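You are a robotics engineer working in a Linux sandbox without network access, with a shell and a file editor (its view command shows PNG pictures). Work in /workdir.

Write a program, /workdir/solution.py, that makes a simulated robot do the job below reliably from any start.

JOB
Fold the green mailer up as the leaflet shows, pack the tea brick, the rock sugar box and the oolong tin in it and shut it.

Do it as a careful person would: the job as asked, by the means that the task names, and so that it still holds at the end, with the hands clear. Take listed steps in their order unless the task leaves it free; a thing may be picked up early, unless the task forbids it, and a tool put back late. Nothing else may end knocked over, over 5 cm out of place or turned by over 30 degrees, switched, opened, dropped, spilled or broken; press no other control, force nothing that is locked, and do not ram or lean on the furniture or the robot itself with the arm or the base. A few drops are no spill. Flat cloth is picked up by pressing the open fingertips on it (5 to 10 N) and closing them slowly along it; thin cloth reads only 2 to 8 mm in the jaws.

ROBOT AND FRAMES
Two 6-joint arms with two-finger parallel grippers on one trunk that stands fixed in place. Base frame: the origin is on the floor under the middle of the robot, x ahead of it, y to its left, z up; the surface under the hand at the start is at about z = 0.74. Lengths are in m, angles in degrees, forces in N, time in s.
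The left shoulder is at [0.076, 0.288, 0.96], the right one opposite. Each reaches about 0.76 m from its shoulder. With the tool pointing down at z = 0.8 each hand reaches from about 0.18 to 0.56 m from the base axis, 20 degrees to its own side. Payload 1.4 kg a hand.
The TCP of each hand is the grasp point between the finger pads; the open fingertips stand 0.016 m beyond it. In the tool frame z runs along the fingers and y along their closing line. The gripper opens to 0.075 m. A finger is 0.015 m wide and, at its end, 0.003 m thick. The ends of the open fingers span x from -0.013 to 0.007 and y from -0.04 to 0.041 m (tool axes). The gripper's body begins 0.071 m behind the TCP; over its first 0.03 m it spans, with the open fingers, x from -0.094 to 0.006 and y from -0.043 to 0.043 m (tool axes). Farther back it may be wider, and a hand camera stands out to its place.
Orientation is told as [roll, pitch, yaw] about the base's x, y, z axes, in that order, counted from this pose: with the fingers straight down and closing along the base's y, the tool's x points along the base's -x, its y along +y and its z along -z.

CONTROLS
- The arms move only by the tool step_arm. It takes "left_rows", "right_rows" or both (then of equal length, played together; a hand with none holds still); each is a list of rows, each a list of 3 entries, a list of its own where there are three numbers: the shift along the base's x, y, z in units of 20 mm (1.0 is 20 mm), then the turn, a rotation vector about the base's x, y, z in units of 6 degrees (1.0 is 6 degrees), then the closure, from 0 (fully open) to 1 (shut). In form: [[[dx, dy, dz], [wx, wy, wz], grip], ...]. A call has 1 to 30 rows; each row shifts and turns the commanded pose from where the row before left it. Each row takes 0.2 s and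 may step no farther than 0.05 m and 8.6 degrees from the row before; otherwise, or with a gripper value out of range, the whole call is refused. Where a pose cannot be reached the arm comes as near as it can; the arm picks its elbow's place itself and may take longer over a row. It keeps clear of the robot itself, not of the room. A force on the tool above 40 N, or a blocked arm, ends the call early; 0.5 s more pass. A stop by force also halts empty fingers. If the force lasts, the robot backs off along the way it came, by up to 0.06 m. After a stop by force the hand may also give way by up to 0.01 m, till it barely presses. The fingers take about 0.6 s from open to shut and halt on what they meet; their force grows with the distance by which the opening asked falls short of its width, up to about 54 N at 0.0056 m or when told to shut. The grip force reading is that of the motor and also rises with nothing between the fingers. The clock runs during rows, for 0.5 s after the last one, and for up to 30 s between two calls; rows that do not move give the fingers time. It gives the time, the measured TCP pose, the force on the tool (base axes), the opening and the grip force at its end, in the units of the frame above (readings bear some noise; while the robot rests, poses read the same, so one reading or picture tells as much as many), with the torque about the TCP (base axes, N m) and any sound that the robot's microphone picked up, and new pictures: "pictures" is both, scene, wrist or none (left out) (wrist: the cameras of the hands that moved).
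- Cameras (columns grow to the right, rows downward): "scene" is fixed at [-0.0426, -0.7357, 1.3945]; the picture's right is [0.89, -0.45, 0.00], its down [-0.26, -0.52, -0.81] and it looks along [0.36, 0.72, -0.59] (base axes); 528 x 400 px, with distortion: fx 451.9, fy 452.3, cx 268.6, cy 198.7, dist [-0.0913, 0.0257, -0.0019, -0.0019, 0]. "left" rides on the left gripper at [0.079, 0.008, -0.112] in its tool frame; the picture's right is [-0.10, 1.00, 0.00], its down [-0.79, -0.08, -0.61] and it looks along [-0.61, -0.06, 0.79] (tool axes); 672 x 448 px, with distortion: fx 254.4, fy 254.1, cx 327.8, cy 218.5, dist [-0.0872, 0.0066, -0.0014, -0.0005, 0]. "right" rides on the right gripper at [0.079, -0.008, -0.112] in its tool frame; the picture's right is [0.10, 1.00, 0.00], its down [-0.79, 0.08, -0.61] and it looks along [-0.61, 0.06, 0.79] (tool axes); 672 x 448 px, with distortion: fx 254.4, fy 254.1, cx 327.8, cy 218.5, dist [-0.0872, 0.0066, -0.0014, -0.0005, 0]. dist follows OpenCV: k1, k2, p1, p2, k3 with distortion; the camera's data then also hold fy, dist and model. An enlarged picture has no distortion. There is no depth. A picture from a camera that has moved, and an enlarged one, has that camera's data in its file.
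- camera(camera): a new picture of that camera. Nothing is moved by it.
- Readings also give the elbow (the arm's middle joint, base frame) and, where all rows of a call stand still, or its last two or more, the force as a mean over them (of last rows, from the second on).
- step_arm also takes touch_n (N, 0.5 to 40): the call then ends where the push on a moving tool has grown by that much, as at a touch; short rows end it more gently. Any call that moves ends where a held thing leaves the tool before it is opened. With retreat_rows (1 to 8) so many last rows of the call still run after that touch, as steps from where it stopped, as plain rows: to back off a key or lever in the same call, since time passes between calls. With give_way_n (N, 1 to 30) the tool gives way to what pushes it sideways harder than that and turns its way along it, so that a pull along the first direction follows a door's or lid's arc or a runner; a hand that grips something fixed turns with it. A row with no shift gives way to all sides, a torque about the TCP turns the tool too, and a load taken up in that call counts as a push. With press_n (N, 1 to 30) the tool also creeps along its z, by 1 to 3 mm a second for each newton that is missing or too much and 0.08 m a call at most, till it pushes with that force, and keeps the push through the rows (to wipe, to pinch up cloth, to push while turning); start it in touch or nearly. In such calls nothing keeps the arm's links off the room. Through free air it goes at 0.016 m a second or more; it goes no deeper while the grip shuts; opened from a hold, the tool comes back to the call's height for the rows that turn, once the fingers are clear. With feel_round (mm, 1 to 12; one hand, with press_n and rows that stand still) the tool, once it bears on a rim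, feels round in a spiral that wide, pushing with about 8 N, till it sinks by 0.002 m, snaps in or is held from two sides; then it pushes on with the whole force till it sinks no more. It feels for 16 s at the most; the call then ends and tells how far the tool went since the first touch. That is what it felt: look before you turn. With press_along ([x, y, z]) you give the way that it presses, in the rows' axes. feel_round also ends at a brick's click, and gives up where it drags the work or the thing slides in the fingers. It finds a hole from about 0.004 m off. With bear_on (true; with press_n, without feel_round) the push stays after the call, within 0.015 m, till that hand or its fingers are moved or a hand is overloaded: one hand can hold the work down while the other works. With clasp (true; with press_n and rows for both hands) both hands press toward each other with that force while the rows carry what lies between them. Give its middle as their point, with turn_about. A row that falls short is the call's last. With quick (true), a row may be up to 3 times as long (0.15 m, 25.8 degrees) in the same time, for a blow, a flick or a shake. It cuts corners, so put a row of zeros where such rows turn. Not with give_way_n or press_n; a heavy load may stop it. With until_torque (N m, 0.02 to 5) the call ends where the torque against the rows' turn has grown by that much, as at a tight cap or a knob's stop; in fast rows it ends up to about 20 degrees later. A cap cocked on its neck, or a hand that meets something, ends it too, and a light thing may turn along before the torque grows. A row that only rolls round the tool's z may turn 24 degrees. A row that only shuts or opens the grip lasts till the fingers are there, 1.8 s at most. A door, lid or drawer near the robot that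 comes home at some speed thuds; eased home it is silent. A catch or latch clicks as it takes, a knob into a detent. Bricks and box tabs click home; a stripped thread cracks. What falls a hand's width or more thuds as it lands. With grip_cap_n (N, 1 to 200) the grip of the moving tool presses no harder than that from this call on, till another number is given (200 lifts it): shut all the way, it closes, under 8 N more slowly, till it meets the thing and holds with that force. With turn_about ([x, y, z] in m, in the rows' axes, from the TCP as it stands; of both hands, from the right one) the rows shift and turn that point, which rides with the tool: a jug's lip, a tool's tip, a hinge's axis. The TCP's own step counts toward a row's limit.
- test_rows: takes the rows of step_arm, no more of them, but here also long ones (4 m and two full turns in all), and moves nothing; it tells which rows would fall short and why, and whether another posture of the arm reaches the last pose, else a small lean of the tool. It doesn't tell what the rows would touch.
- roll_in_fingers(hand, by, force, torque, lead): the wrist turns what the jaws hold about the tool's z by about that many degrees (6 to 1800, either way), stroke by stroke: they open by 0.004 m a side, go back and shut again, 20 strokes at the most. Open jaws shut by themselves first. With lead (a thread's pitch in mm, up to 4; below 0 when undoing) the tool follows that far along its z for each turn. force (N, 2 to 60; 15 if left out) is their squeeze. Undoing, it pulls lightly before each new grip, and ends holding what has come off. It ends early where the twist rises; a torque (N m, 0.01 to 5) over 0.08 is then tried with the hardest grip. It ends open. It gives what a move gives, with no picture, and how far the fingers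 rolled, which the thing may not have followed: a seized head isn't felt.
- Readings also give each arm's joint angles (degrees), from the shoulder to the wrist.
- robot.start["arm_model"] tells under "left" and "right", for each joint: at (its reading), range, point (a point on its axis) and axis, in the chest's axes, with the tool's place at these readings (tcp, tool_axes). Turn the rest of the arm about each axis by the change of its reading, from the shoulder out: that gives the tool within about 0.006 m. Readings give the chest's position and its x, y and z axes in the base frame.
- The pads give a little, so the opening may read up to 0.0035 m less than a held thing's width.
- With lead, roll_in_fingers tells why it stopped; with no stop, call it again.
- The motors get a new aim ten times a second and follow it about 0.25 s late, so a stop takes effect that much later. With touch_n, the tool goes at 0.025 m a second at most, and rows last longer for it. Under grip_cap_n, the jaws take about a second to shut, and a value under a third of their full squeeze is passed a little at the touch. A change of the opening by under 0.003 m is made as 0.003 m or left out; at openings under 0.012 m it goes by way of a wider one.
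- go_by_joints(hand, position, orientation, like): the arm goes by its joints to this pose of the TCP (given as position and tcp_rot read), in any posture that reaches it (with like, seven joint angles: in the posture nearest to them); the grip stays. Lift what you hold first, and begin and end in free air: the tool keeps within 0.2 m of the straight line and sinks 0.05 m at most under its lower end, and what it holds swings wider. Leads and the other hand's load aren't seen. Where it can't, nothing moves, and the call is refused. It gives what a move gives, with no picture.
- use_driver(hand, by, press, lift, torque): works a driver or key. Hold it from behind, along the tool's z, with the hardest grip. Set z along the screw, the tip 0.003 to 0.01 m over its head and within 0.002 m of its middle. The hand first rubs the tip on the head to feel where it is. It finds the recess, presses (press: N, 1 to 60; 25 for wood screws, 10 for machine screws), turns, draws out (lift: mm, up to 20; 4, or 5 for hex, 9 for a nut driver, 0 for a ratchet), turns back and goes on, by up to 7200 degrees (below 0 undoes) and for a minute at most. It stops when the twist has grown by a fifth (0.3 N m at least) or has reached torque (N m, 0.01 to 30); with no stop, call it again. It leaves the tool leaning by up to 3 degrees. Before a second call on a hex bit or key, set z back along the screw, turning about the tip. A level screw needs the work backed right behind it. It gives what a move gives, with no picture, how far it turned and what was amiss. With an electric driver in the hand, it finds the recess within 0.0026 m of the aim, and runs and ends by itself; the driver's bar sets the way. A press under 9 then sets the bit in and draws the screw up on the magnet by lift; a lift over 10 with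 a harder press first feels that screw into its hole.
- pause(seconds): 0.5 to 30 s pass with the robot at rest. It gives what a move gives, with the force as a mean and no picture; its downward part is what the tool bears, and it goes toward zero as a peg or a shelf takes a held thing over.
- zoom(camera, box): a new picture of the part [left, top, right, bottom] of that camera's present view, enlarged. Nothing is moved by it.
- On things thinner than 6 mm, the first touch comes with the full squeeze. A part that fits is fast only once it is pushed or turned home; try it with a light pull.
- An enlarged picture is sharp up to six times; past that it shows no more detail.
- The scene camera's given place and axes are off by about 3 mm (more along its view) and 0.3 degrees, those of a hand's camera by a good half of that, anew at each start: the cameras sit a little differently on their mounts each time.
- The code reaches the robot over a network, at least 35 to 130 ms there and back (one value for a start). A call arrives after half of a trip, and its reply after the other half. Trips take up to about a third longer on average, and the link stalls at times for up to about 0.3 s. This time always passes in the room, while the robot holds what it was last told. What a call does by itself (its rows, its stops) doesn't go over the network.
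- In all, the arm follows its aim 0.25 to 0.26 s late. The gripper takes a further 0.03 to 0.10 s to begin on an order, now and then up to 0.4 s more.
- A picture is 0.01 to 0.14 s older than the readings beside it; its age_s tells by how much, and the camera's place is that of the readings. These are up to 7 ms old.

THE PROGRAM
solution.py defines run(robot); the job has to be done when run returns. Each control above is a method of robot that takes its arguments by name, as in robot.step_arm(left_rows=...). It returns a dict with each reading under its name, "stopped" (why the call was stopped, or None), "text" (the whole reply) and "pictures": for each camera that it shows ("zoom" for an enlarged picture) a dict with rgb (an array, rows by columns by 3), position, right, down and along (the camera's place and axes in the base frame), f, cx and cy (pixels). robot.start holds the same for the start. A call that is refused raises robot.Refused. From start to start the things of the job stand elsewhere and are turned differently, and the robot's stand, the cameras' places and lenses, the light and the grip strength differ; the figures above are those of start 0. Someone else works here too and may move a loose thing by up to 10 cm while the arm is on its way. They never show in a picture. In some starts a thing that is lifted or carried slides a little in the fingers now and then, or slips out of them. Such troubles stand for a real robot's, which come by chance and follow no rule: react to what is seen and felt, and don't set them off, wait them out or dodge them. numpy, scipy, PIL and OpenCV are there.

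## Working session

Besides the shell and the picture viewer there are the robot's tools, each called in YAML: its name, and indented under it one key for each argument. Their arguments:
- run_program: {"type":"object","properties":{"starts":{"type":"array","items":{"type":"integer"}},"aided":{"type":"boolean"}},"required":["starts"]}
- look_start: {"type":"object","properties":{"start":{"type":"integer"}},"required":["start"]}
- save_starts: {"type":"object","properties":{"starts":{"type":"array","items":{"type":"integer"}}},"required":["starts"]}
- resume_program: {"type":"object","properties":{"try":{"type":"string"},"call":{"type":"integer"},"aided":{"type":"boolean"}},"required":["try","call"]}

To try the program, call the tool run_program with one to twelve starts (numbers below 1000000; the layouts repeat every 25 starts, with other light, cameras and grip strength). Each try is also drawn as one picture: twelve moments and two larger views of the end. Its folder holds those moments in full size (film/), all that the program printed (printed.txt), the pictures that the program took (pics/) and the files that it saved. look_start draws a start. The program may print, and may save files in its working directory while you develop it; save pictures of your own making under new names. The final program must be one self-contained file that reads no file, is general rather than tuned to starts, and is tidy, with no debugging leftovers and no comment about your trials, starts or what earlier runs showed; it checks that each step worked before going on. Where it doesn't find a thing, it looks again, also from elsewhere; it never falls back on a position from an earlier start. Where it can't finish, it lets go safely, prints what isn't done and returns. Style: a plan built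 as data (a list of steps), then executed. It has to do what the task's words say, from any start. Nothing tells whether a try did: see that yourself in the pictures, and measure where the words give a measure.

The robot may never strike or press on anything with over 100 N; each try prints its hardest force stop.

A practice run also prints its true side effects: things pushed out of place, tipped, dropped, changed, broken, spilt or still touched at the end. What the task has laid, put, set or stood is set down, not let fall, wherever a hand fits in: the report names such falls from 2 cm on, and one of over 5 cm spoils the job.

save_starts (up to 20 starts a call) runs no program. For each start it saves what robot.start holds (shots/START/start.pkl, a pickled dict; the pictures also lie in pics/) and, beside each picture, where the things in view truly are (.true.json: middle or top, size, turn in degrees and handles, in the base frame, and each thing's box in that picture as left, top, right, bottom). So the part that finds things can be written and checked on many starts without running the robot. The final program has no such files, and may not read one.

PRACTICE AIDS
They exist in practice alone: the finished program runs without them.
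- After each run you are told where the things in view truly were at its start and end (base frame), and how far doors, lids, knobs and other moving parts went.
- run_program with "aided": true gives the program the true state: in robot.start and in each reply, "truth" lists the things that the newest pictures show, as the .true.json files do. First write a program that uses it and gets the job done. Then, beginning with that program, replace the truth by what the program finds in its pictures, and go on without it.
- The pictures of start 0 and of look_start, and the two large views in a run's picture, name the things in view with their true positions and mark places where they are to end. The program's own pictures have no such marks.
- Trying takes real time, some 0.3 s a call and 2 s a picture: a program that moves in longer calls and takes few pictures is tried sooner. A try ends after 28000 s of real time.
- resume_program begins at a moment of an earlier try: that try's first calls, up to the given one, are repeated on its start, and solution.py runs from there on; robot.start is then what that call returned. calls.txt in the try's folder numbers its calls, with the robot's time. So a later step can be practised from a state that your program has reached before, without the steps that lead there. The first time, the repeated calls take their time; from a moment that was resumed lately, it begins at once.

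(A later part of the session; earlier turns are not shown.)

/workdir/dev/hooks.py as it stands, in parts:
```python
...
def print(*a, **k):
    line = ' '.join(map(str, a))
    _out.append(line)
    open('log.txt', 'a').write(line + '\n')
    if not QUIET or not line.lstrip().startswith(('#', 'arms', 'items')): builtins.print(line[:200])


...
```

```bash
cd /workdir; ls runs/074_start2/film; sed -n 350,366p runs/074_start2/calls.txt | cut -c1-250; ls runs/074_start2/pics | tail -30; grep -n "JUMP\|DRIFT" runs/074_*/log.txt | cut -c1-200 | head -60
```

```text
00_0s.png
01_46s.png
02_126s.png
03_188s.png
04_287s.png
05_423s.png
06_589s.png
07_675s.png
08_762s.png
09_917s.png
10_1127s.png
11_1247s.png
350 883.3 s step_arm
351 886.1 s step_arm
352 887.9 s step_arm
353 894.6 s step_arm
354 896.2 s step_arm
355 901.3 s step_arm
356 906.1 s step_arm
357 907.1 s step_arm
358 908.5 s step_arm
359 911.6 s step_arm
360 912.9 s step_arm
361 914.5 s step_arm
362 916.9 s step_arm
363 923.5 s step_arm
364 925.1 s step_arm
365 926.3 s step_arm
366 927.7 s step_arm
435_left.json
435_left.png
436_right.json
436_right.png
437_scene.json
437_scene.png
443_left.json
443_left.png
444_right.json
444_right.png
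445_scene.json
445_scene.png
480_left.json
480_left.png
481_right.json
481_right.png
482_scene.json
482_scene.png
488_left.json
488_left.png
489_right.json
489_right.png
490_scene.json
490_scene.png
524_left.json
524_left.png
525_right.json
525_right.png
526_scene.json
526_scene.png
runs/074_start11/log.txt:104:#509 DRIFT right [2.8 0.7 6.5] 0.3 [2.3 0.9 2.9] [-0.9, 0.6, -1.0]
runs/074_start16/log.txt:82:#413 DRIFT right [4.1 2.6 5.4] 0.3 [1.4 2.1 0.9] [-1.2, -1.2, -0.5]
runs/074_start21/log.txt:32:#225 DRIFT left [ 7.2 -4.3  1.1] 0.4 [ 1.8 -0.3  1.1] [-0.4, 0.4, -1.5]
runs/074_start24/log.txt:93:#424 JUMP tea brick [0.636, -0.333, 0.749] -> [0.553, -0.351, 0.749]
```

```bash
cd /workdir; cut -c1-260 runs/074_start5/log.txt | tail -62; cat dev/hooks.py
```

```text
#320 under T@424,-4,-90 t21 fr=52
#323 170 T@426,-5,-90 fr=90 ba=57 RFE=90 RBE=95 RW=90 RT=25 RI=50
#332 squared [-3.   1.1 -2.6] T@427,-4,-89 fr=87 ba=91 RBE=90 RW=89 RI=53
#333 205 [ 1.9  0.7 -2.9] T@427,-4,-89 RW=87 RT=27 RI=90
#334 230 [-0.4 -1.1 -3.1] T@427,-4,-89 RT=24 RI=117
#336 raised [-33.6  17.2   9. ] T@427,-4,-89 t1 ba=57 LW=1 RW=88 RT=20 RI=126
#337 shut 8.5 [-34.3   2.8   8.4] T@426,-4,-89 t1 RW=90 RT=56 RI=123
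#339 rolled 9.6 [-36.5   2.1   3. ] 5.2 T@426,-5,-88 fr=89 ba=90 LBE=72 RT=60 RI=120
#340 rolled 13.7 [-36.3   0.5   2.6] 9.5 T@426,-4,-88 ba=89
#341 rolled 17.3 [-36.3  -0.3   2.5] 13.4 T@426,-3,-88
#343 open T@427,-3,-88 fr=87 ba=91 RW=89 RT=47 RI=112
#345 raised [-31.7  15.7   7.7] T@428,-4,-87 t1 ba=57 RW=88 RT=45 RI=105
#346 shut 8.5 [-35.5   1.3   7. ] T@426,-5,-88 t1 RW=90 RT=57 RI=122
#348 rolled 9.7 [-37.9   1.3   1.4] 5.3 T@426,-5,-88 fr=88 ba=90 RT=60 RI=120
#349 rolled 12.6 [-37.    2.9   1.5] 8.6 T@426,-2,-88
#350 rolled 16.9 [-36.9   1.3   2.1] 13.1 T@426,-1,-88 ba=89
#352 open T@427,-2,-87 fr=87 ba=90 RW=89 RT=48 RI=111
#354 raised [-31.5  16.8   8.5] T@428,-3,-87 t1 ba=57 RW=88 RT=45 RI=105
#355 shut 8.4 [-36.7   1.6   8.3] T@425,-5,-88 t1 RW=90 RT=58 RI=122
#357 rolled 9.3 [-38.6   1.8   3.9] 5.3 T@425,-4,-88 fr=88 ba=90 RT=60 RI=119
#358 rolled 12.0 [-37.5   4.3   3.6] 8.4 T@426,-1,-88
#359 rolled 16.6 [-36.8   3.5   3.1] 13.1 T@427,1,-88 fr=86 RT=62
#361 open T@429,0,-87 ba=91 RW=89 RT=49 RI=110
#363 raised [-33.1  17.8   8.3] T@428,-2,-87 t1 ba=57 RW=88 RT=46 RI=104
#364 shut 8.5 [-36.7   1.6   8.5] T@425,-5,-88 t1 RW=90 RT=57 RI=122
#366 rolled 10.0 [-39.    1.8   2.9] 5.9 T@426,-4,-87 fr=88 ba=90 LBE=71 RT=60 RI=120
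#367 rolled 14.1 [-38.9  -0.3   2.2] 10.1 T@426,-4,-87
#368 rolled 18.6 [-38.5  -1.9   2.8] 14.7 T@426,-3,-87 ba=89
#370 open T@427,-4,-87 fr=86 ba=92 RW=89 RT=49 RI=111
#371 up [-7.1  1.6 -3.2] T@426,-6,-87 t1 ba=57 RFE=84 RW=52 RT=35 RI=72 RG=-2
#373 free T@425,-6,-87 ba=71 RBE=74
#378 look s513 m0.14 d [ 2.1 -1.3] 0.4 LFE:75/82 RFE:76/84 RBE:68/74 RT:78/34 RI:19/72
roll the right side wall over till it clicks: the inner wall sprang back
#386 look s484 m0.16 d [ 2.4 -0.4] 0.1 LFE:76/82 RFE:73/84 RBE:98/74 RW:47/51 RT:13/34 RI:94/72
#394 under T@422,-7,-87 fr=83 ba=69 RFE=81 RW=50
#396 170 T@421,-7,-87 fr=89 ba=70 RFE=83 RBE=68 RW=35 RT=36 RI=81
#406 squared [-0.2  0.4 -0.8] T@422,-6,-87 fr=87 ba=92 LBE=69 RFE=81 RBE=87 RW=33 RI=82
#407 205 [-4.5 -8.1 -6.2] T@422,-6,-87 RFE=76 RW=25 RT=40 RI=88
#408 230 [ -6.2 -15.5  -8.8] T@421,-2,-87 fr=88 ba=90 LBE=70 RFE=90 RBE=90 RW=20 RT=49 RI=114
#410 raised [-30.5  14.7   9.6] T@422,-2,-87 fr=82 RFE=82 RBE=84 RW=10 RT=52 RI=128
#411 shut 2.1 [-26.6   6.1  11.6] T@422,-3,-87 fr=80 ba=91 RFE=90 RW=13 RT=34 RI=73
#413 open T@422,-3,-87 RFE=81 RBE=78 RW=6 RT=32 RI=70
#414 up [-0.8  2.9 -0.4] T@422,-3,-87
#416 free T@422,-3,-87 ba=70 RBE=76 RW=15
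#421 look s496 m0.22 d [ 3.5 -0.7] 0.1 fr:76/80 LFE:79/82 RFE:76/81 RW:9/15 RT:47/32 RI:59/70
roll the right side wall over till it clicks: the inner wall sprang back
#429 look s463 m0.17 d [ 2.2 -1.1] -0.1 RFE:74/81 RBE:73/76 RW:12/15 RT:41/32 RI:64/70
#434 under T@418,-4,-87 fr=77 LW=0
#436 170 T@417,-4,-87 fr=89 ba=68 RFE=136 RBE=118 RW=47 RT=38 RI=86
#447 squared [-0.4 -0.4  0.5] T@418,-4,-87 fr=88 ba=88 LBE=67 RFE=137 RBE=140 RW=50
#448 205 [ -2.9 -14.2  11. ] T@418,-4,-87
#449 230 [ -2.7 -19.2  24.9] T@418,-4,-87 RBE=141
#451 raised [-33.   -1.   57.5] T@418,-4,-87 fr=89 RFE=149 RBE=149 RW=52
#452 shut 0.0 [-30.3  13.5  56.6] T@418,-3,-87 RBE=151
#454 open T@420,1,-87 ba=89 RFE=156 RBE=156 RW=53
#455 up [0.9 3.9 0.1] T@420,3,-87 fr=87 LBE=69 RFE=91 RBE=92 RW=26 RT=34 RI=73
#457 free T@420,3,-87 ba=70 LBE=65
#462 look s581 m0.09 d [ 3.3 -1.8] -0.4 LFE:78/82 RFE:82/91 RBE:89/92 RW:22/26 RT:48/34 RI:63/73
roll the right side wall over till it clicks: the inner wall sprang back
#465 [14] roll the right side wall over till it clicks (153s) @423,1,-87 | T@420,3,-87
FAILED at 14 roll the right side wall over till it clicks
END fr=87 ba=70 LFE=82 LBE=65 RFE=91 RBE=92 RW=26 RT=34 RI=73 RG=-1


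# ================================================================ DEV HOOKS
import pickle, base64, time, traceback
from PIL import Image
np.set_printoptions(precision=1, suppress=True, linewidth=200)
TN = {'front': 'front wall', 'back': 'back wall', 'lid': 'lid', 'flap': 'tuck flap'}
for _s in ('left', 'right'):
    TN.update({_s + ' front ear': _s + ' front ear', _s + ' back ear': _s + ' back ear', _s + ' wall': _s + ' outer wall',
               _s + ' top': _s + ' wall top', _s + ' inner': _s + ' inner wall', _s + ' wing': _s + ' lid wing'})
SHORT = {n: ''.join(w[0] for w in n.split()).upper() if ' ' in n else n[:2] for n in TN}
for _s in 'lr': SHORT[('left' if _s == 'l' else 'right') + ' wing'] = _s.upper() + 'G'


class Spy:
    def __init__(s, robot, n):
        s.r, s.n, s.start, s.Refused, s.T, s.fresh = robot, n, robot.start, robot.Refused, {}, set()
        s.held = {}
        s.take(robot.start)

    def take(s, rep):
        s.last = rep
        t = rep.get('truth') or []
        t = t['things'] if isinstance(t, dict) else t
        s.fresh = {x['name'].replace('green mailer ', '') for x in t}
        for x in t:
            o = s.T.get(x['name'])
            if o and x['name'] in ('green mailer', 'tea brick', 'rock sugar box', 'oolong tin') and 'JOB' in globals():
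                d = np.linalg.norm(np.subtract(x['centre'], o['centre'])) * 1e3
                if d > 12 and (x['name'] != 'green mailer' and not s.held.get(x['name']) or min(h.tip[2, 3] for h in JOB.rig.hands) > 830 and x['name'] == 'green mailer'):
                    print(f"#{s.n} JUMP {x['name']} {o['centre']} -> {x['centre']}")
        s.T.update({x['name'].replace('green mailer ', ''): x for x in t})

    def __getattr__(s, name):
        def call(**kw):
            s.n += 1
            rep = getattr(s.r, name)(**kw)
            s.take(rep)
            x = [f'{k}: {v}' for k, v in rep.items() if ('reach' in k or k == 'stopped') and v]
            x += [l for l in rep.get('text', '').split('\n') if any(w in l for w in ('click', 'sound', 'heard', 'thud', 'crack'))]
            if x: print(f'  #{s.n}', *[y[:110] for y in x])
            return rep
        return call


def angs(m): return ' '.join(f'{SHORT[n]}={m[n]:.0f}' for n in TN if abs(m[n]) > .9)
def where(m): return f'@{m.pose[0,3]:.0f},{m.pose[1,3]:.0f},{m.yaw:.0f}'


def true_mailer():
    T = SPY.T
    m = copy.deepcopy(JOB.mailer)
    if 'green mailer' in T:
        g = T['green mailer']
        m.pose = pose([g['centre'][0] * 1e3, g['centre'][1] * 1e3, TABLE], rz(g['yaw']))
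        m.tilt = g['tilt']
    for n, t in TN.items():
        if t in T: m[n] = T[t]['now']
    for wall, kids in (('back', ['lid', 'left wing', 'right wing', 'left back ear', 'right back ear']), ('front', ['left front ear', 'right front ear'])):
        kid = next((k for k in kids if TN[k] in SPY.fresh), None)
        if kid and TN[wall] not in SPY.fresh and 'green mailer' in SPY.fresh and not m.tilt and 30 < m[wall] < 110 and m['lid'] < 10:
            o = np.array([c[:2] for c in PANELS[INDEX[kid]].outline]); M = cv2.moments(o.astype(np.float32)); mid = [M['m10'] / M['m00'], M['m01'] / M['m00'], 1.35]
            a = np.arange(30, 110, 1.)
            m[wall] = a[np.argmin([np.linalg.norm(apply(m.folded({wall: x}).frame(kid), mid) - np.array(T[TN[kid]]['centre']) * 1e3) for x in a])]
    return m


def tell(tag=''):
    tag = tag.replace("array", "")
    if 'green mailer' in SPY.T:
        m = true_mailer()
        news = [f'{SHORT[n]}={m[n]:.0f}' for n in TN if abs(m[n] - TOLD.get(n, 0)) > 0.9]
        TOLD.update({n: m[n] for n in TN if abs(m[n] - TOLD.get(n, 0)) > 0.9})
        print(f'#{SPY.n} {tag} T{where(m)}' + f' t{m.tilt}' * bool(m.tilt), *news)
    else:
        print(f'#{SPY.n} {tag}')


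def titems(tag=''):
    if 'green mailer' not in SPY.T: return
    L = inverse(true_mailer().level())
    print('   items', tag, *[f"{it.name.split()[-1]}{apply(L, np.array(SPY.T[it.name]['centre']) * 1e3)}y{wrap(SPY.T[it.name]['yaw'] - true_mailer().yaw, 180):.0f}t{SPY.T[it.name].get('tilt')}"
                             for it in ITEMS if it.name in SPY.T and np.linalg.norm(apply(L, np.array(SPY.T[it.name]['centre']) * 1e3)) < 150])


def snap(name, half=170, at=(0, 0, 30)):
    sc = SPY.camera(camera='scene')['pictures']['scene'] if 'scene' not in CAMS else CAMS['scene']
    CAMS['scene'] = sc
    v = View(sc, camera_pose(sc), (1, 1)); p = apply(JOB.mailer.level(), at); u = v.pixels(p)
    h = half * sc['f'] / np.linalg.norm(p - v.pose[:3, 3])
    r = SPY.zoom(camera='scene', box=[int(max(0, u[0] - h)), int(max(0, u[1] - h * .75)), int(min(528, u[0] + h)), int(min(400, u[1] + h * .75))])
    Image.fromarray(np.clip(r['pictures']['zoom']['rgb'] * 1.3, 0, 255).astype(np.uint8)).save(name + '.png')


def wsnap(hand, name, box=(148, 20, 508, 260)):
    r = SPY.zoom(camera=hand.name, box=list(box))
    Image.fromarray(np.clip(r['pictures']['zoom']['rgb'] * 1.3, 0, 255).astype(np.uint8)).save(name + '.png')


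CAMS = {}
TOLD = {}
USE_TRUTH = False
_look, _solve = Job.look, solve_arms


def solve_arms(rounds):
    r = _solve(rounds); print('arms', *[v[0] for v in r[0].values()], 'misfit %.2f' % r[2], len(rounds[-1][1])); return r


def dev_look(self, unsure=None, shift=4, states=({},)):
    a = (); k = dict(unsure=unsure, shift=shift, states=states)
    if 'MOCK' in globals():
        for n, (lo, hi) in (k.get('unsure') or {}).items(): self.mailer[n] = (lo + hi) / 2 if not lo <= self.mailer[n] <= hi or self.mailer[n] == 0 else self.mailer[n]
        for n in ('front', 'back'):
            if self.mailer[n] > 70: self.mailer[n] = 88
        return self.believe(self.mailer)
    before = copy.deepcopy(self.mailer)
    log = []
    view = self.rig.view
    self.rig.view = lambda *b, **c: log.append(view(*b, **c)) or log[-1]
    try:
        fit = _look(self, *a, **k)
    except Trouble:
        if not USE_TRUTH: raise
        fit = None; print('LOOK FAILED')
    finally:
        del self.rig.view
        t = true_mailer() if 'green mailer' in SPY.T else None
        pickle.dump(dict(before=vars(before), args=(k.get('unsure'), k.get('shift', 4)), truth=t and vars(t), views=[(v.picture, v.pose, v.doubt, v.blind > 0) for v in log]), open(f'look{SPY.n}.pkl', 'wb'))
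    if t and fit:
        m = fit.mailer
        bad = ' '.join(f'{SHORT[n]}:{m[n]:.0f}/{t[n]:.0f}' for n in TN if abs(m[n] - t[n]) > (3 if n in (k.get('unsure') or {}) else 7))
        print(f'#{SPY.n} look s{fit.support} m{fit.misfit:.2f} d', (m.pose - t.pose)[:2, 3], '%.1f' % wrap(m.yaw - t.yaw), bad)
    if USE_TRUTH:
        if fit and np.linalg.norm((fit.mailer.pose - t.pose)[:2, 3]) < 20: t.pose = fit.mailer.pose
        self.believe(t)
    return fit


Job.look = dev_look
_travel, _carry = Rig.travel, carry


def dev_travel(self, hand, *a, **k):
    _travel(self, hand, *a, **k)
    d, t = gap(hand.tip, hand.aim)
    if d > 7 or t > 2: print(f'#{SPY.n} DRIFT {hand.name}', (hand.tip - hand.aim)[:3, 3], '%.1f' % t, hand.trim, SPY.last.get(hand.name + '_ft_force'))


def carry(job, item, *a, **k):
    SPY.held[item.name] = True
    _carry(job, item, *a, **k)
    SPY.held[item.name] = False


Rig.travel = dev_travel


def freeze(job, k):
    d = {key: v for key, v in vars(job).items() if key not in ('rig', 'mailer', 'rounds')}
    return dict(k=k, n=SPY.n, job=d, mailer=vars(job.mailer), hands=[dict(vars(h), way=tuple(h.way)) for h in job.rig.hands],
                rounds=[(b, [tuple(s) for s in ss]) for b, ss in job.rounds], T=SPY.T)


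import sys, builtins
QUIET = True
_out = []


def print(*a, **k):
    line = ' '.join(map(str, a))
    _out.append(line)
    open('log.txt', 'a').write(line + '\n')
    if not QUIET or not line.lstrip().startswith(('#', 'arms', 'items')): builtins.print(line[:200])


def run(robot):
    global SPY, JOB
    st = pickle.loads(base64.b64decode(RESUME)) if RESUME else None
    SPY = Spy(robot, st['n'] if st else 0)
    if st:
        fake = dict(position=[0, 0, 0], right=[1, 0, 0], down=[0, 1, 0], along=[0, 0, 1])
        SPY.start = dict(SPY.pause(seconds=0.5), pictures=dict(left=fake, right=fake))
    JOB = job = Job(SPY)
    first = 0
    if st:
        first = st['k']; vars(job).update(st['job']); vars(job.mailer).update(st['mailer'])
        for h, d in zip(job.rig.hands, st['hands']): vars(h).update(d, way=Way(*d['way']))
        job.rounds = [(b, [Sighting(*s) for s in ss]) for b, ss in st['rounds']]
        SPY.T = st['T'] | SPY.T
        job.believe(job.mailer)
    if 'patch' in globals(): patch(job)
    for k, step in list(enumerate(PLAN))[first:LAST]:
        t0 = time.process_time()
        try:
            ok = perform(job, step)
        except Exception:
            print(traceback.format_exc()[-700:]); ok = False
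        tell(f'[{k}] {step.what} ({time.process_time() - t0:.0f}s) {where(job.mailer)} |')
        if 'pack' in step.what or 'flap' in step.what: titems()
        if not ok:
            print('FAILED at', k, step.what); break
        pickle.dump(freeze(job, k + 1), open(f'st{k + 1}.pkl', 'wb'))
    if 'green mailer' in SPY.T: print('END', angs(true_mailer()))
```

```bash
cd /workdir; cat > /tmp/t10.py <<'E'
import glob,re,sys
for f in sorted(glob.glob('runs/0[67]*_start*/log.txt')):
    st={}
    out=[]
    for l in open(f):
        if ' look ' in l: continue
        tail=l.split('T@')[-1] if 'T@' in l else ''
        pre=dict(st)
        for k,v in re.findall(r'(\w+)=(-?\d+)',tail): st[k]=int(v)
        m=re.match(r'#\d+ (under|170|230|shut)',l)
        if m:
            S='L' if st.get('RT',0)>85 and st.get('RI',0)>80 else 'R'
            if m[1]=='under': out.append(f"| {S} ears {st.get(S+'FE')},{st.get(S+'BE')} ba{st.get('ba')}")
            elif m[1]=='170': out.append(f"170:{st.get(S+'W')},{st.get(S+'T')},{st.get(S+'I')}")
            elif m[1]=='shut': out.append(f"s{st.get(S+'T')}")
        if 'click' in l and 'heard' in l: out.append('C'*l.count('click'))
    if out: print(f.split('/')[1], *out)
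E
python3 /tmp/t10.py
```

```text
061_start0 | R ears 82,76 ba60 s70 s74 CC | L ears 80,76 ba87 s71 CC s80 s94
061_start10 | R ears 82,76 ba64 s73 CC | L ears 82,76 ba87 s70 CC s81 s93
061_start2 | R ears 82,77 ba59 s55 s56
061_start4 | R ears 80,79 ba62 s21 s24 | R ears 81,79 ba75 s20 s20 s20 | R ears 70,79 ba74 s20 s20 s20
061_start8 | R ears 83,28 ba81 s8 s5 | R ears 82,51 ba73 | R ears 82,51 ba73
062_start2 | R ears 82,77 ba59 170:90,41,36 | R ears 82,77 ba73 170:49,21,18 s21 s21 s21 | R ears 82,77 ba74 170:33,21,18 s21 s21 s21
063_start2 | R ears 82,77 ba59 170:90,42,33 s67 s61
064_start2 | R ears 80,78 ba58 170:90,40,36 s75 s68
065_start2 | R ears 80,78 ba58 170:90,39,38 s63
066_start2 | R ears 80,78 ba58 170:90,38,40 s56 s36 s8
067_start2 | R ears 80,78 ba58 170:90,39,37 s69 s79 CC | L ears 85,72 ba91 170:90,60,13 s69 CC s80
068_start11 | R ears 82,75 ba56 170:90,42,32 s71 s77 CC | L ears 85,74 ba91 170:88,68,13 s70 CC
068_start12 | R ears -29,73 ba59 170:85,43,39 s68 s60 s58 s57 | R ears -31,74 ba74 170:52,32,73 s2 s18 s21 s21 | R ears -24,73 ba71 170:14,20,70 s17 s17 s17 s17
068_start13 | R ears 84,76 ba60 170:90,44,33 s70 CC | L ears -33,75 ba91 170:83,72,12 s72 CC s94
068_start14 | R ears 82,77 ba57 170:90,40,35 s71 CC | L ears 94,73 ba91 170:90,65,13 s73 CC s94
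068_start15 | R ears -31,76 ba64 170:86,50,29 s68 s63 s62 s61 | R ears -33,79 ba81 170:47,39,70 s0 s15 s23 s24 | R ears -28,76 ba75 170:13,23,70 s23 s23 s23 s23
068_start3 | R ears 80,74 ba60 170:90,44,28 s70 s77 CC | L ears 81,75 ba92 170:89,64,13 s70 CC s93
068_start4 | R ears 80,77 ba63 170:90,48,29 s68 CC | L ears 92,74 ba91 170:89,64,13 s71 CC s93
068_start5 | R ears -30,75 ba59 170:85,44,36 s68 s62 s60 s59 | R ears -30,75 ba73 170:51,33,72 s60 s58 s34 s34 | R ears -27,75 ba68 170:12,34,67 s34 s34 s33 s33
068_start7 | R ears 79,78 ba59 170:90,43,29 s70 CC | L ears 83,76 ba90 170:90,63,13 s70 CC s80 s94
068_start8 | R ears 82,77 ba58 170:90,43,30 s69 CC s80 | L ears 82,74 ba89 170:89,65,13 s75 CC s94
068_start9 | R ears 80,74 ba58 170:90,42,30 s69 CC | L ears 82,75 ba91 170:90,65,13 s69 CC s80
071_start11 | R ears 81,75 ba60 170:90,44,31 s70 CC | L ears 85,74 ba90 170:88,66,13 s70 CC
071_start12 | R ears 82,74 ba56 170:90,44,28 s70 s76 CC | L ears 84,74 ba91 170:25,76,19 s81 s81 s81 s81 | L ears 79,69 ba88 170:14,81,7 s81 s80 s80 s80 | L ears 81,63 ba87 170:11,80,7 s80 s80 s80 s80
071_start13 | R ears 83,77 ba64 170:90,48,30 s69 CC | L ears 82,74 ba91 170:90,63,13 s71 CC s94
071_start15 | R ears 80,76 ba65 170:90,49,24 s70 CC | L ears 83,76 ba91 170:90,66,13 s71 CC s93
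071_start17 | R ears 80,75 ba60 170:90,44,34 s69 s78 CC | L ears 84,73 ba91 170:90,61,13 s71 CC
071_start18 | R ears 80,78 ba60 170:90,47,27 s70 CC | L ears 83,74 ba91 170:90,61,13 s71 CC s94
071_start19 | R ears 80,78 ba58 170:90,40,39 s69 CC s80 | L ears 85,75 ba91 170:90,60,13 s72 CC
071_start20 | R ears 81,76 ba55 170:90,40,35 s70 CC | L ears 82,72 ba91 170:90,61,13 s73 CC
071_start5 | R ears 80,74 ba59 170:90,42,33 s74 CC | L ears 82,74 ba91 170:90,64,13 s71 CC
071_start6 | R ears 81,78 ba58 170:90,39,38 s69 CC s78 | L ears 83,74 ba91 170:90,61,13 s70 CC s94
071_start9 | R ears 78,73 ba57 170:90,43,27 s71 CC | L ears 82,75 ba91 170:90,63,13 s71 CC
074_start11 | R ears 81,76 ba62 170:90,49,25 s70 CC | L ears 83,74 ba91 170:88,67,13 s71 CC s93
074_start12 | R ears 79,76 ba64 170:90,49,24 s69 s78 CC | L ears 84,76 ba91 170:88,67,13 s71 CC s94
074_start16 | R ears 80,76 ba57 170:90,42,30 s70 CC | L ears 81,74 ba91 170:90,62,13 s75 CC s94
074_start17 | R ears 79,74 ba55 170:90,38,34 s70 s76 CC | L ears 82,72 ba91 170:89,63,13 s72 CC s94
074_start19 | R ears 81,79 ba62 170:90,49,25 s69 CC s79 | L ears 82,73 ba90 170:90,61,13 s71 CC s94
074_start2 | R ears 80,79 ba62 170:90,48,27 s69 s76 CC | L ears 83,71 ba91 170:6,20,-1 s20 | L ears 83,73 ba88 170:6,26,-1 s26 | L ears 83,73 ba88 170:6,28,-1 s28
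074_start21 | R ears 82,74 ba57 170:90,42,31 s70 CC | L ears 83,74 ba91 170:90,65,13 s70 CC s80
074_start22 | R ears 78,75 ba53 170:90,46,23 s76 CC | L ears 83,72 ba91 170:90,62,13 s75 CC s94
074_start23 | R ears 79,78 ba62 170:90,49,25 s73 CC | L ears 82,75 ba90 170:90,64,13 s72 CC s94
074_start24 | R ears 81,73 ba59 170:90,44,26 s70 s78 CC | L ears 80,74 ba91 170:90,69,12 s73 CC
074_start5 | R ears 81,74 ba54 170:90,25,50 s56 s57 s58 s57 | R ears 81,74 ba69 170:35,36,81 s34 | R ears 81,76 ba70 170:47,38,86 s38
074_start9 | R ears 78,73 ba57 170:90,43,28 s70 CC | L ears 82,74 ba91 170:90,63,13 s77 CC s95
```

```bash
cd /workdir; cat src/e_things.py src/i_pack.py; sed -n '86,$p' runs/074_start24/log.txt | cut -c1-240
```

```text
# ---------------------------------------------------------------- handling the items

ITEM_GRIP = 9
HOVER = pose([0, 0, 75])
REACH_LIMIT = np.array([645, 570])     # the leaflet and the wall stand beyond
# points of the table, and the yaw of the hand that looks at them
LOOKOUTS = [(x, y * side, yaw) for x, y, yaw in ((420, 370, 90), (420, 230, 90), (330, 380, 0), (540, 380, 0), (420, 490, 90),
                                                 (540, 110, 0), (300, 110, 0)) for side in (-1, 1)]
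Hold = namedtuple("Hold", "merit hand width pick drop goal load")


def overlook(job, point, yaw=0):
    """A view of this point of the table from as nearly above as can be, from the hand on its side."""
    rig = job.rig
    hand = rig.left if point[1] > 40 else rig.right
    job.stand_back(rig.other(hand))
    for pitch, distance in product((8, 0, -15, -30, -45, -60), (320, 390)):
        tip = looking_at(np.array([*point[:2], TABLE]), tool(0, pitch, -yaw * hand.side), distance)
        inside = (hand.points(tip, FULL_OPEN)[:, :2] < REACH_LIMIT).all()
        if inside and hand.room(tip) > 6 and hand.margin(tip, FULL_OPEN, rig.obstacles) > 12:
            rig.travel(hand, tip, OPEN)
            break
    return rig.view(hand)


def find_item(job, item):
    """Look for the item where it was last, then from ever farther places."""
    targets = LOOKOUTS + [(*job.mailer.pose[:2, 3], 0)]
    if item.name in job.last_places:
        last = job.last_places[item.name][:2, 3]
        targets = [(*last, 0)] + sorted(targets, key=lambda target: np.linalg.norm(target[:2] - last))
    job.put(item, None)
    for *point, yaw in targets:
        if item in job.notice(overlook(job, point, yaw), [other for other in ITEMS if other.name not in job.places]):
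            return
    raise Trouble(f"the {item.name} isn't to be seen")


def holds(item):
    """Fingertip poses on the item, from the middle of its foot, each with the width between the jaws and a cost.

    The item may be set down on one edge, so that the hand leans away from a wall.
    """
    for yaw, lean in product((0, 90, 180, 270), (0, -15, -31, -42, 14)):
        width, axes = item.size[1 - yaw % 180 // 90], rz(yaw) @ tool(0, lean)
        tips = [(pose([0, 0, width / 2 * abs(sin(tilt))], turn(tilt * rz(yaw)[:, 0])), abs(tilt) / 3) for tilt in (0, -7, 7, -13, 13)]
        if width < FULL_OPEN - 8:
            yield pose(axes @ [3, 0, 7] + [0, 0, 12 + 4 * abs(sin(lean))], axes), tips, width, abs(lean + 8) / 12 + width / 4


def choose_hold(job, item, goals):
    """The best way for one hand to take the item from its place to one of the goals, the earlier the better."""
    things, place, best = job.things(without=item), job.places[item.name], Hold(-np.inf, *[None] * 6)
    things = things[things[:, 2] > TABLE + 2 * CARD]
    at_place, *at_goals = [things[np.linalg.norm(things - where[:3, 3], axis=1) < 260] for where in [place] + goals]

    def ease(hand, tip, opening, near):
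        room = min(hand.room(tip), hand.room(HOVER @ tip))
        if room < 5:
            return -np.inf
        beyond = (hand.points(tip)[:, :2] - np.maximum(REACH_LIMIT, tip[:2, 3] + 45)).max()
        free = min(8 - beyond / 2, *(hand.margin(pose([0, 0, z]) @ tip, opening, near) for z in (0, 40)))
        return min(room - 20, 0) / 3 + 2 * min(free - 8, 0) if free > -2 else -np.inf

    for hand, (hold, tilts, width, cost) in product(job.rig.hands, holds(item)):
        picks = [place @ pose(R=rz(yaw)) @ hold for yaw in range(0, 360, max(item.symmetry, 30))]
        picks = [(ease(hand, pick, min(width + 22, FULL_OPEN), at_place), pick) for pick in picks if pick[1, 3] * hand.side > -120]
        pick_ease, pick = max(picks, key=lambda choice: choice[0], default=(-np.inf, None))
        for (k, goal), (tilt, tilt_cost) in product(enumerate(goals), tilts):
            value = pick_ease - cost - tilt_cost - k / 2
            if value > best.merit and goal[1, 3] * hand.side > -90:
                value += ease(hand, goal @ tilt @ hold, width + 6, at_goals[k])
                if value > best.merit:
                    best = Hold(value, hand, width, pick, goal @ tilt @ hold, goal, apply(inverse(hold), body(item)))
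    return best if best.hand else None


def choose_press(job, item, goals):
    """A way for shut fingertips on the item's top to slide it some way toward the first goal."""
    things, place = job.things(without=item), job.places[item.name]
    hand, way = job.rig.left if place[1, 3] > 0 else job.rig.right, (goals[0] - place)[:3, 3]
    for swerve, pitch, yaw in product((0, 30, -30, 60, -60), (0, -15, 15, -30, -42, -52), (0, -90 * hand.side)):
        shift = rz(swerve) @ way * 75 / np.linalg.norm(way)
        tips = [pose(place[:3, 3] + share * shift + [0, 0, item.size[2]], tool(0, pitch, yaw)) for share in (0, 0.5, 1)]
        if all(min(hand.room(tip), hand.room(HOVER @ tip), hand.margin(tip, 0, things) - 5) > 3 for tip in tips) and all(
                np.linalg.norm((things - tip[:3, 3])[:, :2], axis=1).min() > 48 for tip in tips[1:]):
            return Hold(0, hand, 0, tips[0], tips[-1], pose(shift) @ place, None)
    return None


def hover_over(job, item, goals, choose=choose_hold):
    """Bring a hand over the item, and aim anew till its camera shows the item where it was expected."""
    rig = job.rig
    for _ in range(5):
        if item.name not in job.places:
            find_item(job, item)
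        hold, expected = choose(job, item, goals), job.places[item.name]
        if not hold:
            return None
        job.stand_back(rig.other(hold.hand))
        rig.travel(hold.hand, HOVER @ hold.pick, OPEN)
        rig.settle(hold.hand)
        if item not in job.notice(rig.view(hold.hand), [item]):
            job.put(item, None)
            continue
        seen = job.places[item.name]
        twist = wrap(heading(seen[:, 0]) - heading(expected[:, 0]), item.symmetry) * (item.symmetry == 180)
        shift = (seen - expected)[:3, 3]
        tell('hover %s %.1f' % (shift, twist))
        if np.linalg.norm(shift) < 9 and abs(twist) < 8:
            return hold._replace(pick=pose(shift) @ about(expected[:3, 3], rz(twist)) @ hold.pick)
    raise Trouble(f"the {item.name} doesn't stay in sight")


def pick_up(job, item, hold):
    rig, hand = job.rig, hold.hand
    rig.move({hand: Way(pose([0, 0, 24]) @ hold.pick, grip=closure(hold.width + 22))}, pace=25, rest=1)
    rig.settle(hand)
    rig.move({hand: hold.pick}, pace=8, rest=1)
    if (hand.tip - hand.aim)[2, 3] < 6:
        rig.set_grip(hand, SHUT, ITEM_GRIP)
    job.put(item, None)
    tell('gripped %.1f of %.0f %s' % (hand.opening, hold.width, (hand.tip - hand.aim)[:3, 3]))
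    if not -6 < hand.opening - hold.width < 5:
        release(job, hold)
        raise Trouble(f"the {item.name} isn't in the jaws")


def release(job, hold):
    rig, hand = job.rig, hold.hand
    rig.move({hand: [hand.aim, Way(hand.aim, grip=closure(max(hand.opening, hold.width) + 6))]}, rest=3, may_stop=True)
    rig.move({hand: HOVER @ hand.aim}, pace=20, may_stop=True)


def lower(job, hand, tip):
    """Take the load down till something bears it."""
    job.rig.settle(hand)
    job.rig.move({hand: pose([0, 0, 24]) @ tip}, pace=15, rest=1)
    job.rig.settle(hand)
    job.rig.move({hand: [tip, Way(tip, (0, 0, -3))]}, pace=7, rest=2)
    tell('down %s' % (hand.tip - hand.aim)[:3, 3])
    if (hand.tip - hand.aim)[2, 3] < -7:
        raise Trouble("nothing bears the load")


def carry(job, item, hold, slide=(0, 0, 0)):
    """Take the item low over the table to its goal, and slide it on from there."""
    rig, hand = job.rig, hold.hand

    def above(tip):
        return pose([0, 0, 78 if is_within(job.mailer, tip[:3, 3]) else 30]) @ tip

    pick_up(job, item, hold)
    try:
        rig.move({hand: above(hold.pick)}, pace=12)
        beside = pose([-25, hand.side * (HALF_LENGTH + 85) + (job.mailer.pose - hold.drop)[1, 3], 30]) @ hold.drop
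        if is_within(job.mailer, hold.goal[:3, 3]) and (hold.pick - beside)[1, 3] * hand.side > 40:
            rig.travel(hand, beside, load=hold.load)
        rig.travel(hand, above(hold.drop), load=hold.load)
        lower(job, hand, hold.drop)
        rig.move({hand: [hold.drop, pose(slide) @ hold.drop]}, pace=4, rest=1)
    except Trouble:
        if abs(rig.refresh(hand).opening - hold.width) < 6:
            rig.travel(hand, above(hold.pick), load=hold.load)
            lower(job, hand, hold.pick)
            release(job, hold)
        raise
    release(job, hold)
    job.put(item, pose(slide) @ hold.goal)


# ---------------------------------------------------------------- making room

def is_in_the_way(job, point, first=0):
    """Whether a thing there would meet the hands at their work, or the blank from this far on its way to the work spot."""
    shift = WORK_SPOT - apply(job.mailer.pose, BLANK_MIDDLE)
    card, shares = job.mailer.cloud(), np.linspace(first / max(first, np.linalg.norm(shift), 1), 1, 6)
    swept = min(np.linalg.norm(card + share * shift - point, axis=1).min() for share in shares)
    return swept < 55 or np.linalg.norm(point - WORK_SPOT - [10, 0, 0]) < 335


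def draw_in(job, item):
    """Slide an item that the jaws can't get at toward the middle of its hand's reach."""
    rig = job.rig
    hold = hover_over(job, item, [pose([440, 400 * np.sign(job.places[item.name][1, 3]), TABLE])], choose_press)
    if not hold:
        raise Trouble(f"the {item.name} is out of reach")
    hand, shift = hold.hand, (hold.drop - hold.pick)[:3, 3]
    rig.move({hand: Way(pose([0, 0, 22]) @ hold.pick, grip=SHUT)}, pace=20, rest=1)
    rig.settle(hand)
    rig.move({hand: landing(hold.pick, 4)}, pace=8, rest=1)
    rig.move({hand: [Way(tip, 2 * shift / np.linalg.norm(shift) - [0, 0, 4]) for tip in (hold.pick, hold.drop)]}, pace=10, rest=1)
    rig.move({hand: [hold.drop, HOVER @ hold.drop]}, pace=20)
    job.put(item, hold.goal)
    find_item(job, item)


def park(job, item):
    """Set the item down out of the way, on its side of the table, lying as it will in the box if that can be."""
    for _ in range(3):
        here = job.places[item.name][:3, 3]
        others = [place[:3, 3] for name, place in job.places.items() if name != item.name]
        points = [np.array([x, y * np.sign(here[1]), TABLE]) for x in range(390, 570, 35) for y in range(375, 490, 35)]
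        points = [point for point in points if not is_in_the_way(job, point * [1, 0.95, 1])
                  and all(np.linalg.norm(point - other) > 92 for other in others)]
        points.sort(key=lambda point: abs(point[1]) + abs(point[0] - 400) / 3)
        hold = hover_over(job, item, [pose(point, rz(yaw)) for yaw in (0, 45, 135, 90) for point in points[:3]])
        if hold:
            return carry(job, item, hold)
        draw_in(job, item)
    raise Trouble(f"the {item.name} can't be set aside")


def make_room(job, attempt):
    job.notice(job.rig.view())
    for item in ITEMS:
        if item.name not in job.places:
            find_item(job, item)
    for item in sorted(ITEMS, key=lambda item: -abs(job.places[item.name][1, 3])):
        if is_in_the_way(job, job.places[item.name][:3, 3], first=30):
            park(job, item)

# ---------------------------------------------------------------- packing

LID_ROOM = np.array([15, 9])    # what the wings and the flap need along the walls


def pack(job, attempt, item, along, slide):
    """Lay the item in its place in the row, and see that it leaves room for the lid's wings and flap."""
    for moves in range(4):
        level = job.mailer.level()
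        hold = hover_over(job, item, [level @ pose([along, across, CARD], rz(90)) for across in (0, 6)])
        if hold:
            carry(job, item, hold, slide * level[:3, 0])
            find_item(job, item)
        elif not is_within(job.mailer, job.places[item.name][:3, 3]):
            park(job, item)
        place = job.places[item.name]
        in_row = abs(apply(inverse(level), place[:3, 3])[0] - along - slide) < 9
        tell('seen %s' % apply(inverse(level), place[:3, 3]))
        if is_within(job.mailer, apply(place, body(item)), LID_ROOM) and (in_row or moves):
            return
    raise Trouble(f"the {item.name} doesn't lie well in the box")


#388 look s523 m0.20 d [ 1.4 -9.2] -1.5 LFE:83/90 LBE:103/90
#392 ridge [-2.4 -0.9 -1.7] T@417,5,-88 LT=95 LI=86
#395 [15] roll the left side wall over till it clicks (3s) @418,-4,-90 | T@417,5,-88
#410 look s467 m0.27 d [ 1.7 -9.8] -0.9 
#410 [16] set the box straight (0s) @427,-2,-90 | T@425,8,-89 LT=94
#415 hover [-17.6 -31.4   0. ] -1.4 T@425,8,-89
#418 hover [ 5.  -5.1  0. ] -0.1 T@425,8,-89
#424 JUMP tea brick [0.636, -0.333, 0.749] -> [0.553, -0.351, 0.749]
#432 hover [ 2.9 -1.7  0. ] 0.5 T@425,8,-89 fr=91
#435 gripped 44.7 of 45 [-2.2  0.5 -3.3] T@425,8,-89
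#442 down [-3.   0.2 -2.5] T@425,8,-89
#445 seen [373.2 -37.4   0. ] T@425,8,-89
#448 hover [-3.6 -0.1  0. ] -0.9 T@425,8,-89 fr=90
#454 gripped 44.5 of 45 [-4.1  0.3 -2.4] T@425,8,-89
#465 down [-1.3 -0.9 -0.1] T@425,8,-89
#472 seen [49.1 14.7  2.7] T@425,8,-89
#472 seen [49.1 14.7  2.7] T@425,8,-89
#472 seen [49.1 14.7  2.7] T@425,8,-89
pack the tea brick: the tea brick doesn't lie well in the box
#479 look s468 m0.25 d [  1.  -10.3] -1.1 
#479 seen [48.6 15.5  2.7] T@425,8,-89
#479 seen [48.6 15.5  2.7] T@425,8,-89
#479 seen [48.6 15.5  2.7] T@425,8,-89
#479 seen [48.6 15.5  2.7] T@425,8,-89
pack the tea brick: the tea brick doesn't lie well in the box
#486 look s466 m0.25 d [  0.7 -10. ] -1.0 
#486 seen [48.9 15.8  2.7] T@425,8,-89
#486 seen [48.9 15.8  2.7] T@425,8,-89
#486 seen [48.9 15.8  2.7] T@425,8,-89
#486 seen [48.9 15.8  2.7] T@425,8,-89
pack the tea brick: the tea brick doesn't lie well in the box
#488 [17] pack the tea brick (2s) @426,-2,-90 | T@425,8,-89
   items  brick[50.1  5.1 12. ]y-89t0
FAILED at 17 pack the tea brick
END fr=90 ba=89 LFE=90 LBE=90 LW=90 LT=94 LI=86 RFE=90 RBE=90 RW=90 RT=92 RI=87 RG=-1
```

```bash
cd /workdir; cat src/d_things.py src/z_plan.py; grep -h "peak.*E=\|fold the.*ear" runs/074_start{2,5,9,17}/log.txt | cut -c1-120
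```

```text
# ---------------------------------------------------------------- finding the things to pack

# size; by how much red exceeds blue in it; its hue (yellow 0, red 1); the height where that colour begins;
# the turn after which it looks the same
Item = namedtuple("Item", "name size warm hue shown symmetry")
BRICK = Item("tea brick", (70, 45, 18), (0.14, 0.55), (0.3, 0.62), 0, 180)
SUGAR = Item("rock sugar box", (66, 42, 20), (0.33, 3), (0.04, 0.32), 0, 180)
TIN = Item("oolong tin", (53, 53, 21), (0.12, 3), (0.64, 2), 11, 15)
ITEMS = (BRICK, SUGAR, TIN)
Spot = namedtuple("Spot", "place support")


def body(item, bottom=0):
    """Points round the item's top and bottom, from the middle of its foot."""
    length, width, height = item.size
    turns = np.arange(0, 360, 15)
    rim = np.stack([cos(turns), sin(turns)], 1)
    if item.symmetry == 180:
        rim /= abs(rim).max(1)[:, None]
    return np.array([(x * length / 2, y * width / 2, z) for x, y in rim for z in (bottom, height)])


def coloured(item, view):
    """The parts of the picture that have the item's colour, with the bare table taken for white."""
    grid = np.mgrid[196:640:12, -612:613:12, TABLE:TABLE + 1].reshape(3, -1).T
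    table = view.read(view.rgb, view.pixels(grid[None]))[0]
    seen = ~np.isnan(table[:, 0])
    if seen.sum() < 20:
        return np.zeros(view.blind.shape, np.uint8)
    outlying = np.maximum(340 - grid[seen, 0], abs(grid[seen, 1]) - 480).clip(0)
    table = table[seen][outlying <= np.sort(outlying)[:120].max()]
    white = np.median(table[table.min(1) >= np.percentile(table.min(1), 70)], axis=0)
    rgb = view.rgb * white.mean() / (white + 1e-3)
    warm, red = ((rgb[..., 0] - rgb[..., k]) / (rgb.mean(2) + 12) for k in (2, 1))
    mask = (item.warm[0] < warm) & (warm < item.warm[1]) & (item.hue[0] * warm < red) & (red < item.hue[1] * warm)
    size = int(np.clip(3 * view.picture["f"] / (view.pose[2, 3] - TABLE), 1, 4)) * 2 + 1
    mask = cv2.morphologyEx(mask.astype(np.uint8), cv2.MORPH_CLOSE, np.ones((3, 3), np.uint8))
    return cv2.morphologyEx(mask, cv2.MORPH_OPEN, cv2.getStructuringElement(cv2.MORPH_ELLIPSE, (size, size)))


def spot_item(item, view, mailer):
    """Fit the outline of the item, lying flat, to the patches of its colour. Gives the best Spot, or None."""
    spots, corners, eye = [], body(item, item.shown), view.pose[:3, 3]

    def lying(x):
        floor = TABLE + CARD * is_within(mailer, [x[0], x[1], TABLE])
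        return pose([x[0], x[1], floor], rz(x[2]))

    def outline(x):
        local = apply(inverse(view.pose) @ lying(x), corners)
        return cv2.convexHull((view.picture["f"] * local[:, :2] / local[:, 2:].clip(1)).astype(np.float32))[:, 0]

    def beyond(x, points):
        """How far the points lie outside the outline, which blur may swell a little."""
        hull = outline(x).astype(float)
        sides = np.roll(hull, -1, 0) - hull
        normals = sides[:, ::-1] * [1, -1] / (np.linalg.norm(sides, axis=1)[:, None] + 1e-9)
        outside = (points @ normals.T - (hull * normals).sum(1))[:, np.linalg.norm(sides, axis=1) > 0.5].max(1)
        return outside + 0.5 - 2.5 * np.tanh(x[3] - 10)

    for contour in cv2.findContours(coloured(item, view), cv2.RETR_EXTERNAL, cv2.CHAIN_APPROX_NONE)[0]:
        points = view.undistorted(contour[:, 0])
        ray = view.pose[:3, :3] @ [*points.mean(0), view.picture["f"]]
        x, y, _ = eye + ray * (TABLE + 0.7 * item.size[2] - eye[2]) / min(ray[2], -1)
        if len(points) < 24 or not (150 < x < 760 and abs(y) < 700):
            continue
        share = cv2.contourArea(points.astype(np.float32)) / cv2.contourArea(outline([x, y, 0]))
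        points = points[view.read(view.blind, contour.transpose(1, 0, 2))[0] == 0][::2]
        if not 0.35 < share < 1.7 or len(points) < 10:
            continue
        fit = min((least_squares(beyond, [x, y, yaw, 10], args=(points,), loss="cauchy", diff_step=1e-4, max_nfev=15)
                   for yaw in np.arange(100, 100 + item.symmetry, 45)), key=lambda fit: fit.cost)
        hull, matched = outline(fit.x), points[abs(fit.fun) < 1.2 + 0.006 * len(points)]
        if 2 * len(matched) > 0.5 * cv2.arcLength(hull, True) and len(matched) > 0.6 * len(points):
            spots.append(Spot(lying(fit.x), len(matched)))
    return max(spots, key=lambda spot: spot.support, default=None)


def is_within(mailer, points, rim=0):
    """Whether all these points are over the mailer's base, this far from its creases."""
    return bool((abs(apply(inverse(mailer.level()), points)[..., :2]) < np.array([HALF_LENGTH, HALF_WIDTH]) - rim).all())


# ---------------------------------------------------------------- the plan

# unsure and states tell Job.look what a step that went wrong may have left behind
Step = namedtuple("Step", "what action settings unsure states", defaults=({}, {}, ({},)))
TRIES = 3

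# roll, pitch and yaw of the tool, the camera's distance, and how far beyond the blank's middle it looks
FIRST_LOOKS = [(5, -15, 0, 380, 0), (10, 12, 0, 260, -60), (48, 0, 0, 340, -20), (-12, -20, -35, 290, 50),
               (25, 0, 65, 290, 0), (30, -10, -70, 280, 0)]
SECOND_LOOKS = [(50, -12, 0, 220, -40), (55, 0, 0, 300, 40), (20, -12, 0, 200, 20), (-25, -15, 0, 240, -60),
                (0, -32, 0, 260, 80), (0, 5, 0, 210, -60), (15, -15, 80, 240, 0), (15, -5, -80, 240, 0)]
WALLS = {"front": (0, 100), "back": (0, 100)}

PLAN = [
    Step("find the flat mailer", find_blank, unsure=None),
    Step("gauge the arms", gauge_arms, dict(postures=FIRST_LOOKS), None),
    Step("set aside what is in the way", make_room),
    Step("lay the blank straight", lay_blank),
    Step("gauge the arms at the work spot", gauge_arms, dict(postures=SECOND_LOOKS), None),
    Step("start the front crease", pinch_front, {}, {"front": (0, 45)}),
    Step("start the back crease", tilt_base, {}, WALLS),
    Step("stand the back wall up", stand_wall, dict(wall="back", peak=147, least=66), WALLS),
    Step("stand the front wall up", stand_wall, dict(wall="front", peak=164, least=76), WALLS),
    Step("turn the front to the robot", face_robot, {}, WALLS),
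    *[Step(f"fold the {side} {end} ear in", fold_ear, dict(side=side, end=end), {f"{side} {end} ear": (-40, 105), end: (55, 100)})
      for side in HANDS for end in ("back", "front")],
    *[Step(f"roll the {side} side wall over till it clicks", lock_side, dict(side=side), *chain_doubts(side))
      for side in HANDS[::-1]],
    Step("set the box straight", face_robot),
    Step("pack the tea brick", pack, dict(item=BRICK, along=49, slide=0)),
    Step("pack the rock sugar box", pack, dict(item=SUGAR, along=-8, slide=7)),
    Step("pack the oolong tin", pack, dict(item=TIN, along=-55, slide=9)),
    Step("tuck the lid's wings in", tuck_wings, {}, {"lid": (-15, 90), **dict.fromkeys(WINGS, (-10, 92))},
         [{"lid": lid, **dict.fromkeys(WINGS, wing)} for lid, wing in ((0, 0), (15, 50), (65, 88))]),
    Step("bend the flap", bend_flap, {}, LID_FREE),
    Step("tuck the flap in", tuck_flap, {}, LID_FREE, [{"lid": 65, "flap": 25}, {"lid": 62, "flap": 65}, {"lid": 90, "flap": 90}]),
    Step("press the lid home", press_lid, {}, LID_FREE),
]


def perform(job, step):
    """Carry a step out. After trouble: let go, see how things stand, and try again."""
    for attempt in range(TRIES):
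        try:
            if attempt and step.unsure is not None:
                job.stand_back()
                job.look(step.unsure, shift=20, states=step.states)
            step.action(job, attempt, **step.settings)
            return True
        except Trouble as trouble:
            print(f"{step.what}: {trouble}")
            job.let_go()
    return False


def run(robot):
    job = Job(robot)
    for k, step in enumerate(PLAN):
        if not perform(job, step):
            print("Not done:", "; ".join(later.what for later in PLAN[k:]))
            return
#247 peak T@439,-8,-91 fr=79 ba=65 LBE=140
#255 [10] fold the left back ear in (5s) @430,3,-90 | T@439,-8,-91 LBE=73
#260 peak T@439,-8,-91 LFE=158
#268 [11] fold the left front ear in (5s) @430,3,-90 | T@439,-8,-91 LFE=83
#273 peak T@439,-8,-91 ba=62 RBE=150
#281 [12] fold the right back ear in (5s) @430,3,-90 | T@439,-8,-91 RBE=79
#289 peak T@439,-8,-91 fr=73 RFE=153
#297 [13] fold the right front ear in (5s) @431,3,-90 | T@439,-8,-91 RFE=80
#260 peak T@427,-5,-90 fr=86 ba=56 LBE=141
#268 [10] fold the left back ear in (5s) @431,-4,-90 | T@427,-5,-90 LBE=73
#275 peak T@428,-4,-90 fr=81 LFE=158
#283 [11] fold the left front ear in (5s) @431,-4,-90 | T@428,-4,-90 LFE=82
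#290 peak T@428,-5,-90 ba=54 RBE=142
#298 [12] fold the right back ear in (5s) @432,-4,-90 | T@428,-5,-90 RBE=74
#306 peak T@429,-5,-90 fr=72 RFE=155
#314 [13] fold the right front ear in (4s) @433,-5,-90 | T@430,-5,-90 RFE=81
#247 peak T@424,-7,-90 ba=59 LBE=145
#255 [10] fold the left back ear in (4s) @429,-2,-90 | T@424,-7,-90 LBE=75
#263 peak T@424,-7,-90 LFE=157
#271 [11] fold the left front ear in (4s) @429,-2,-90 | T@425,-7,-90 LFE=82
#277 peak T@425,-7,-90 ba=57 RBE=141
#285 [12] fold the right back ear in (4s) @430,-2,-90 | T@425,-7,-90 RBE=73
#293 peak T@426,-8,-90 fr=70 RFE=151
#301 [13] fold the right front ear in (5s) @430,-3,-90 | T@426,-8,-90 RFE=78
#188 peak T@419,15,-89 fr=85 ba=57 LBE=139
#196 [10] fold the left back ear in (4s) @428,5,-90 | T@420,16,-89 LBE=72
#204 peak T@420,16,-89 fr=81 LFE=157
#212 [11] fold the left front ear in (4s) @428,4,-90 | T@420,16,-89 LFE=82
#219 peak T@420,16,-89 ba=55 RBE=142
#227 [12] fold the right back ear in (5s) @429,4,-90 | T@421,16,-89 RBE=74
#232 peak T@421,16,-89 fr=72 RFE=153
#240 [13] fold the right front ear in (4s) @429,4,-90 | T@421,15,-89 RFE=79
```

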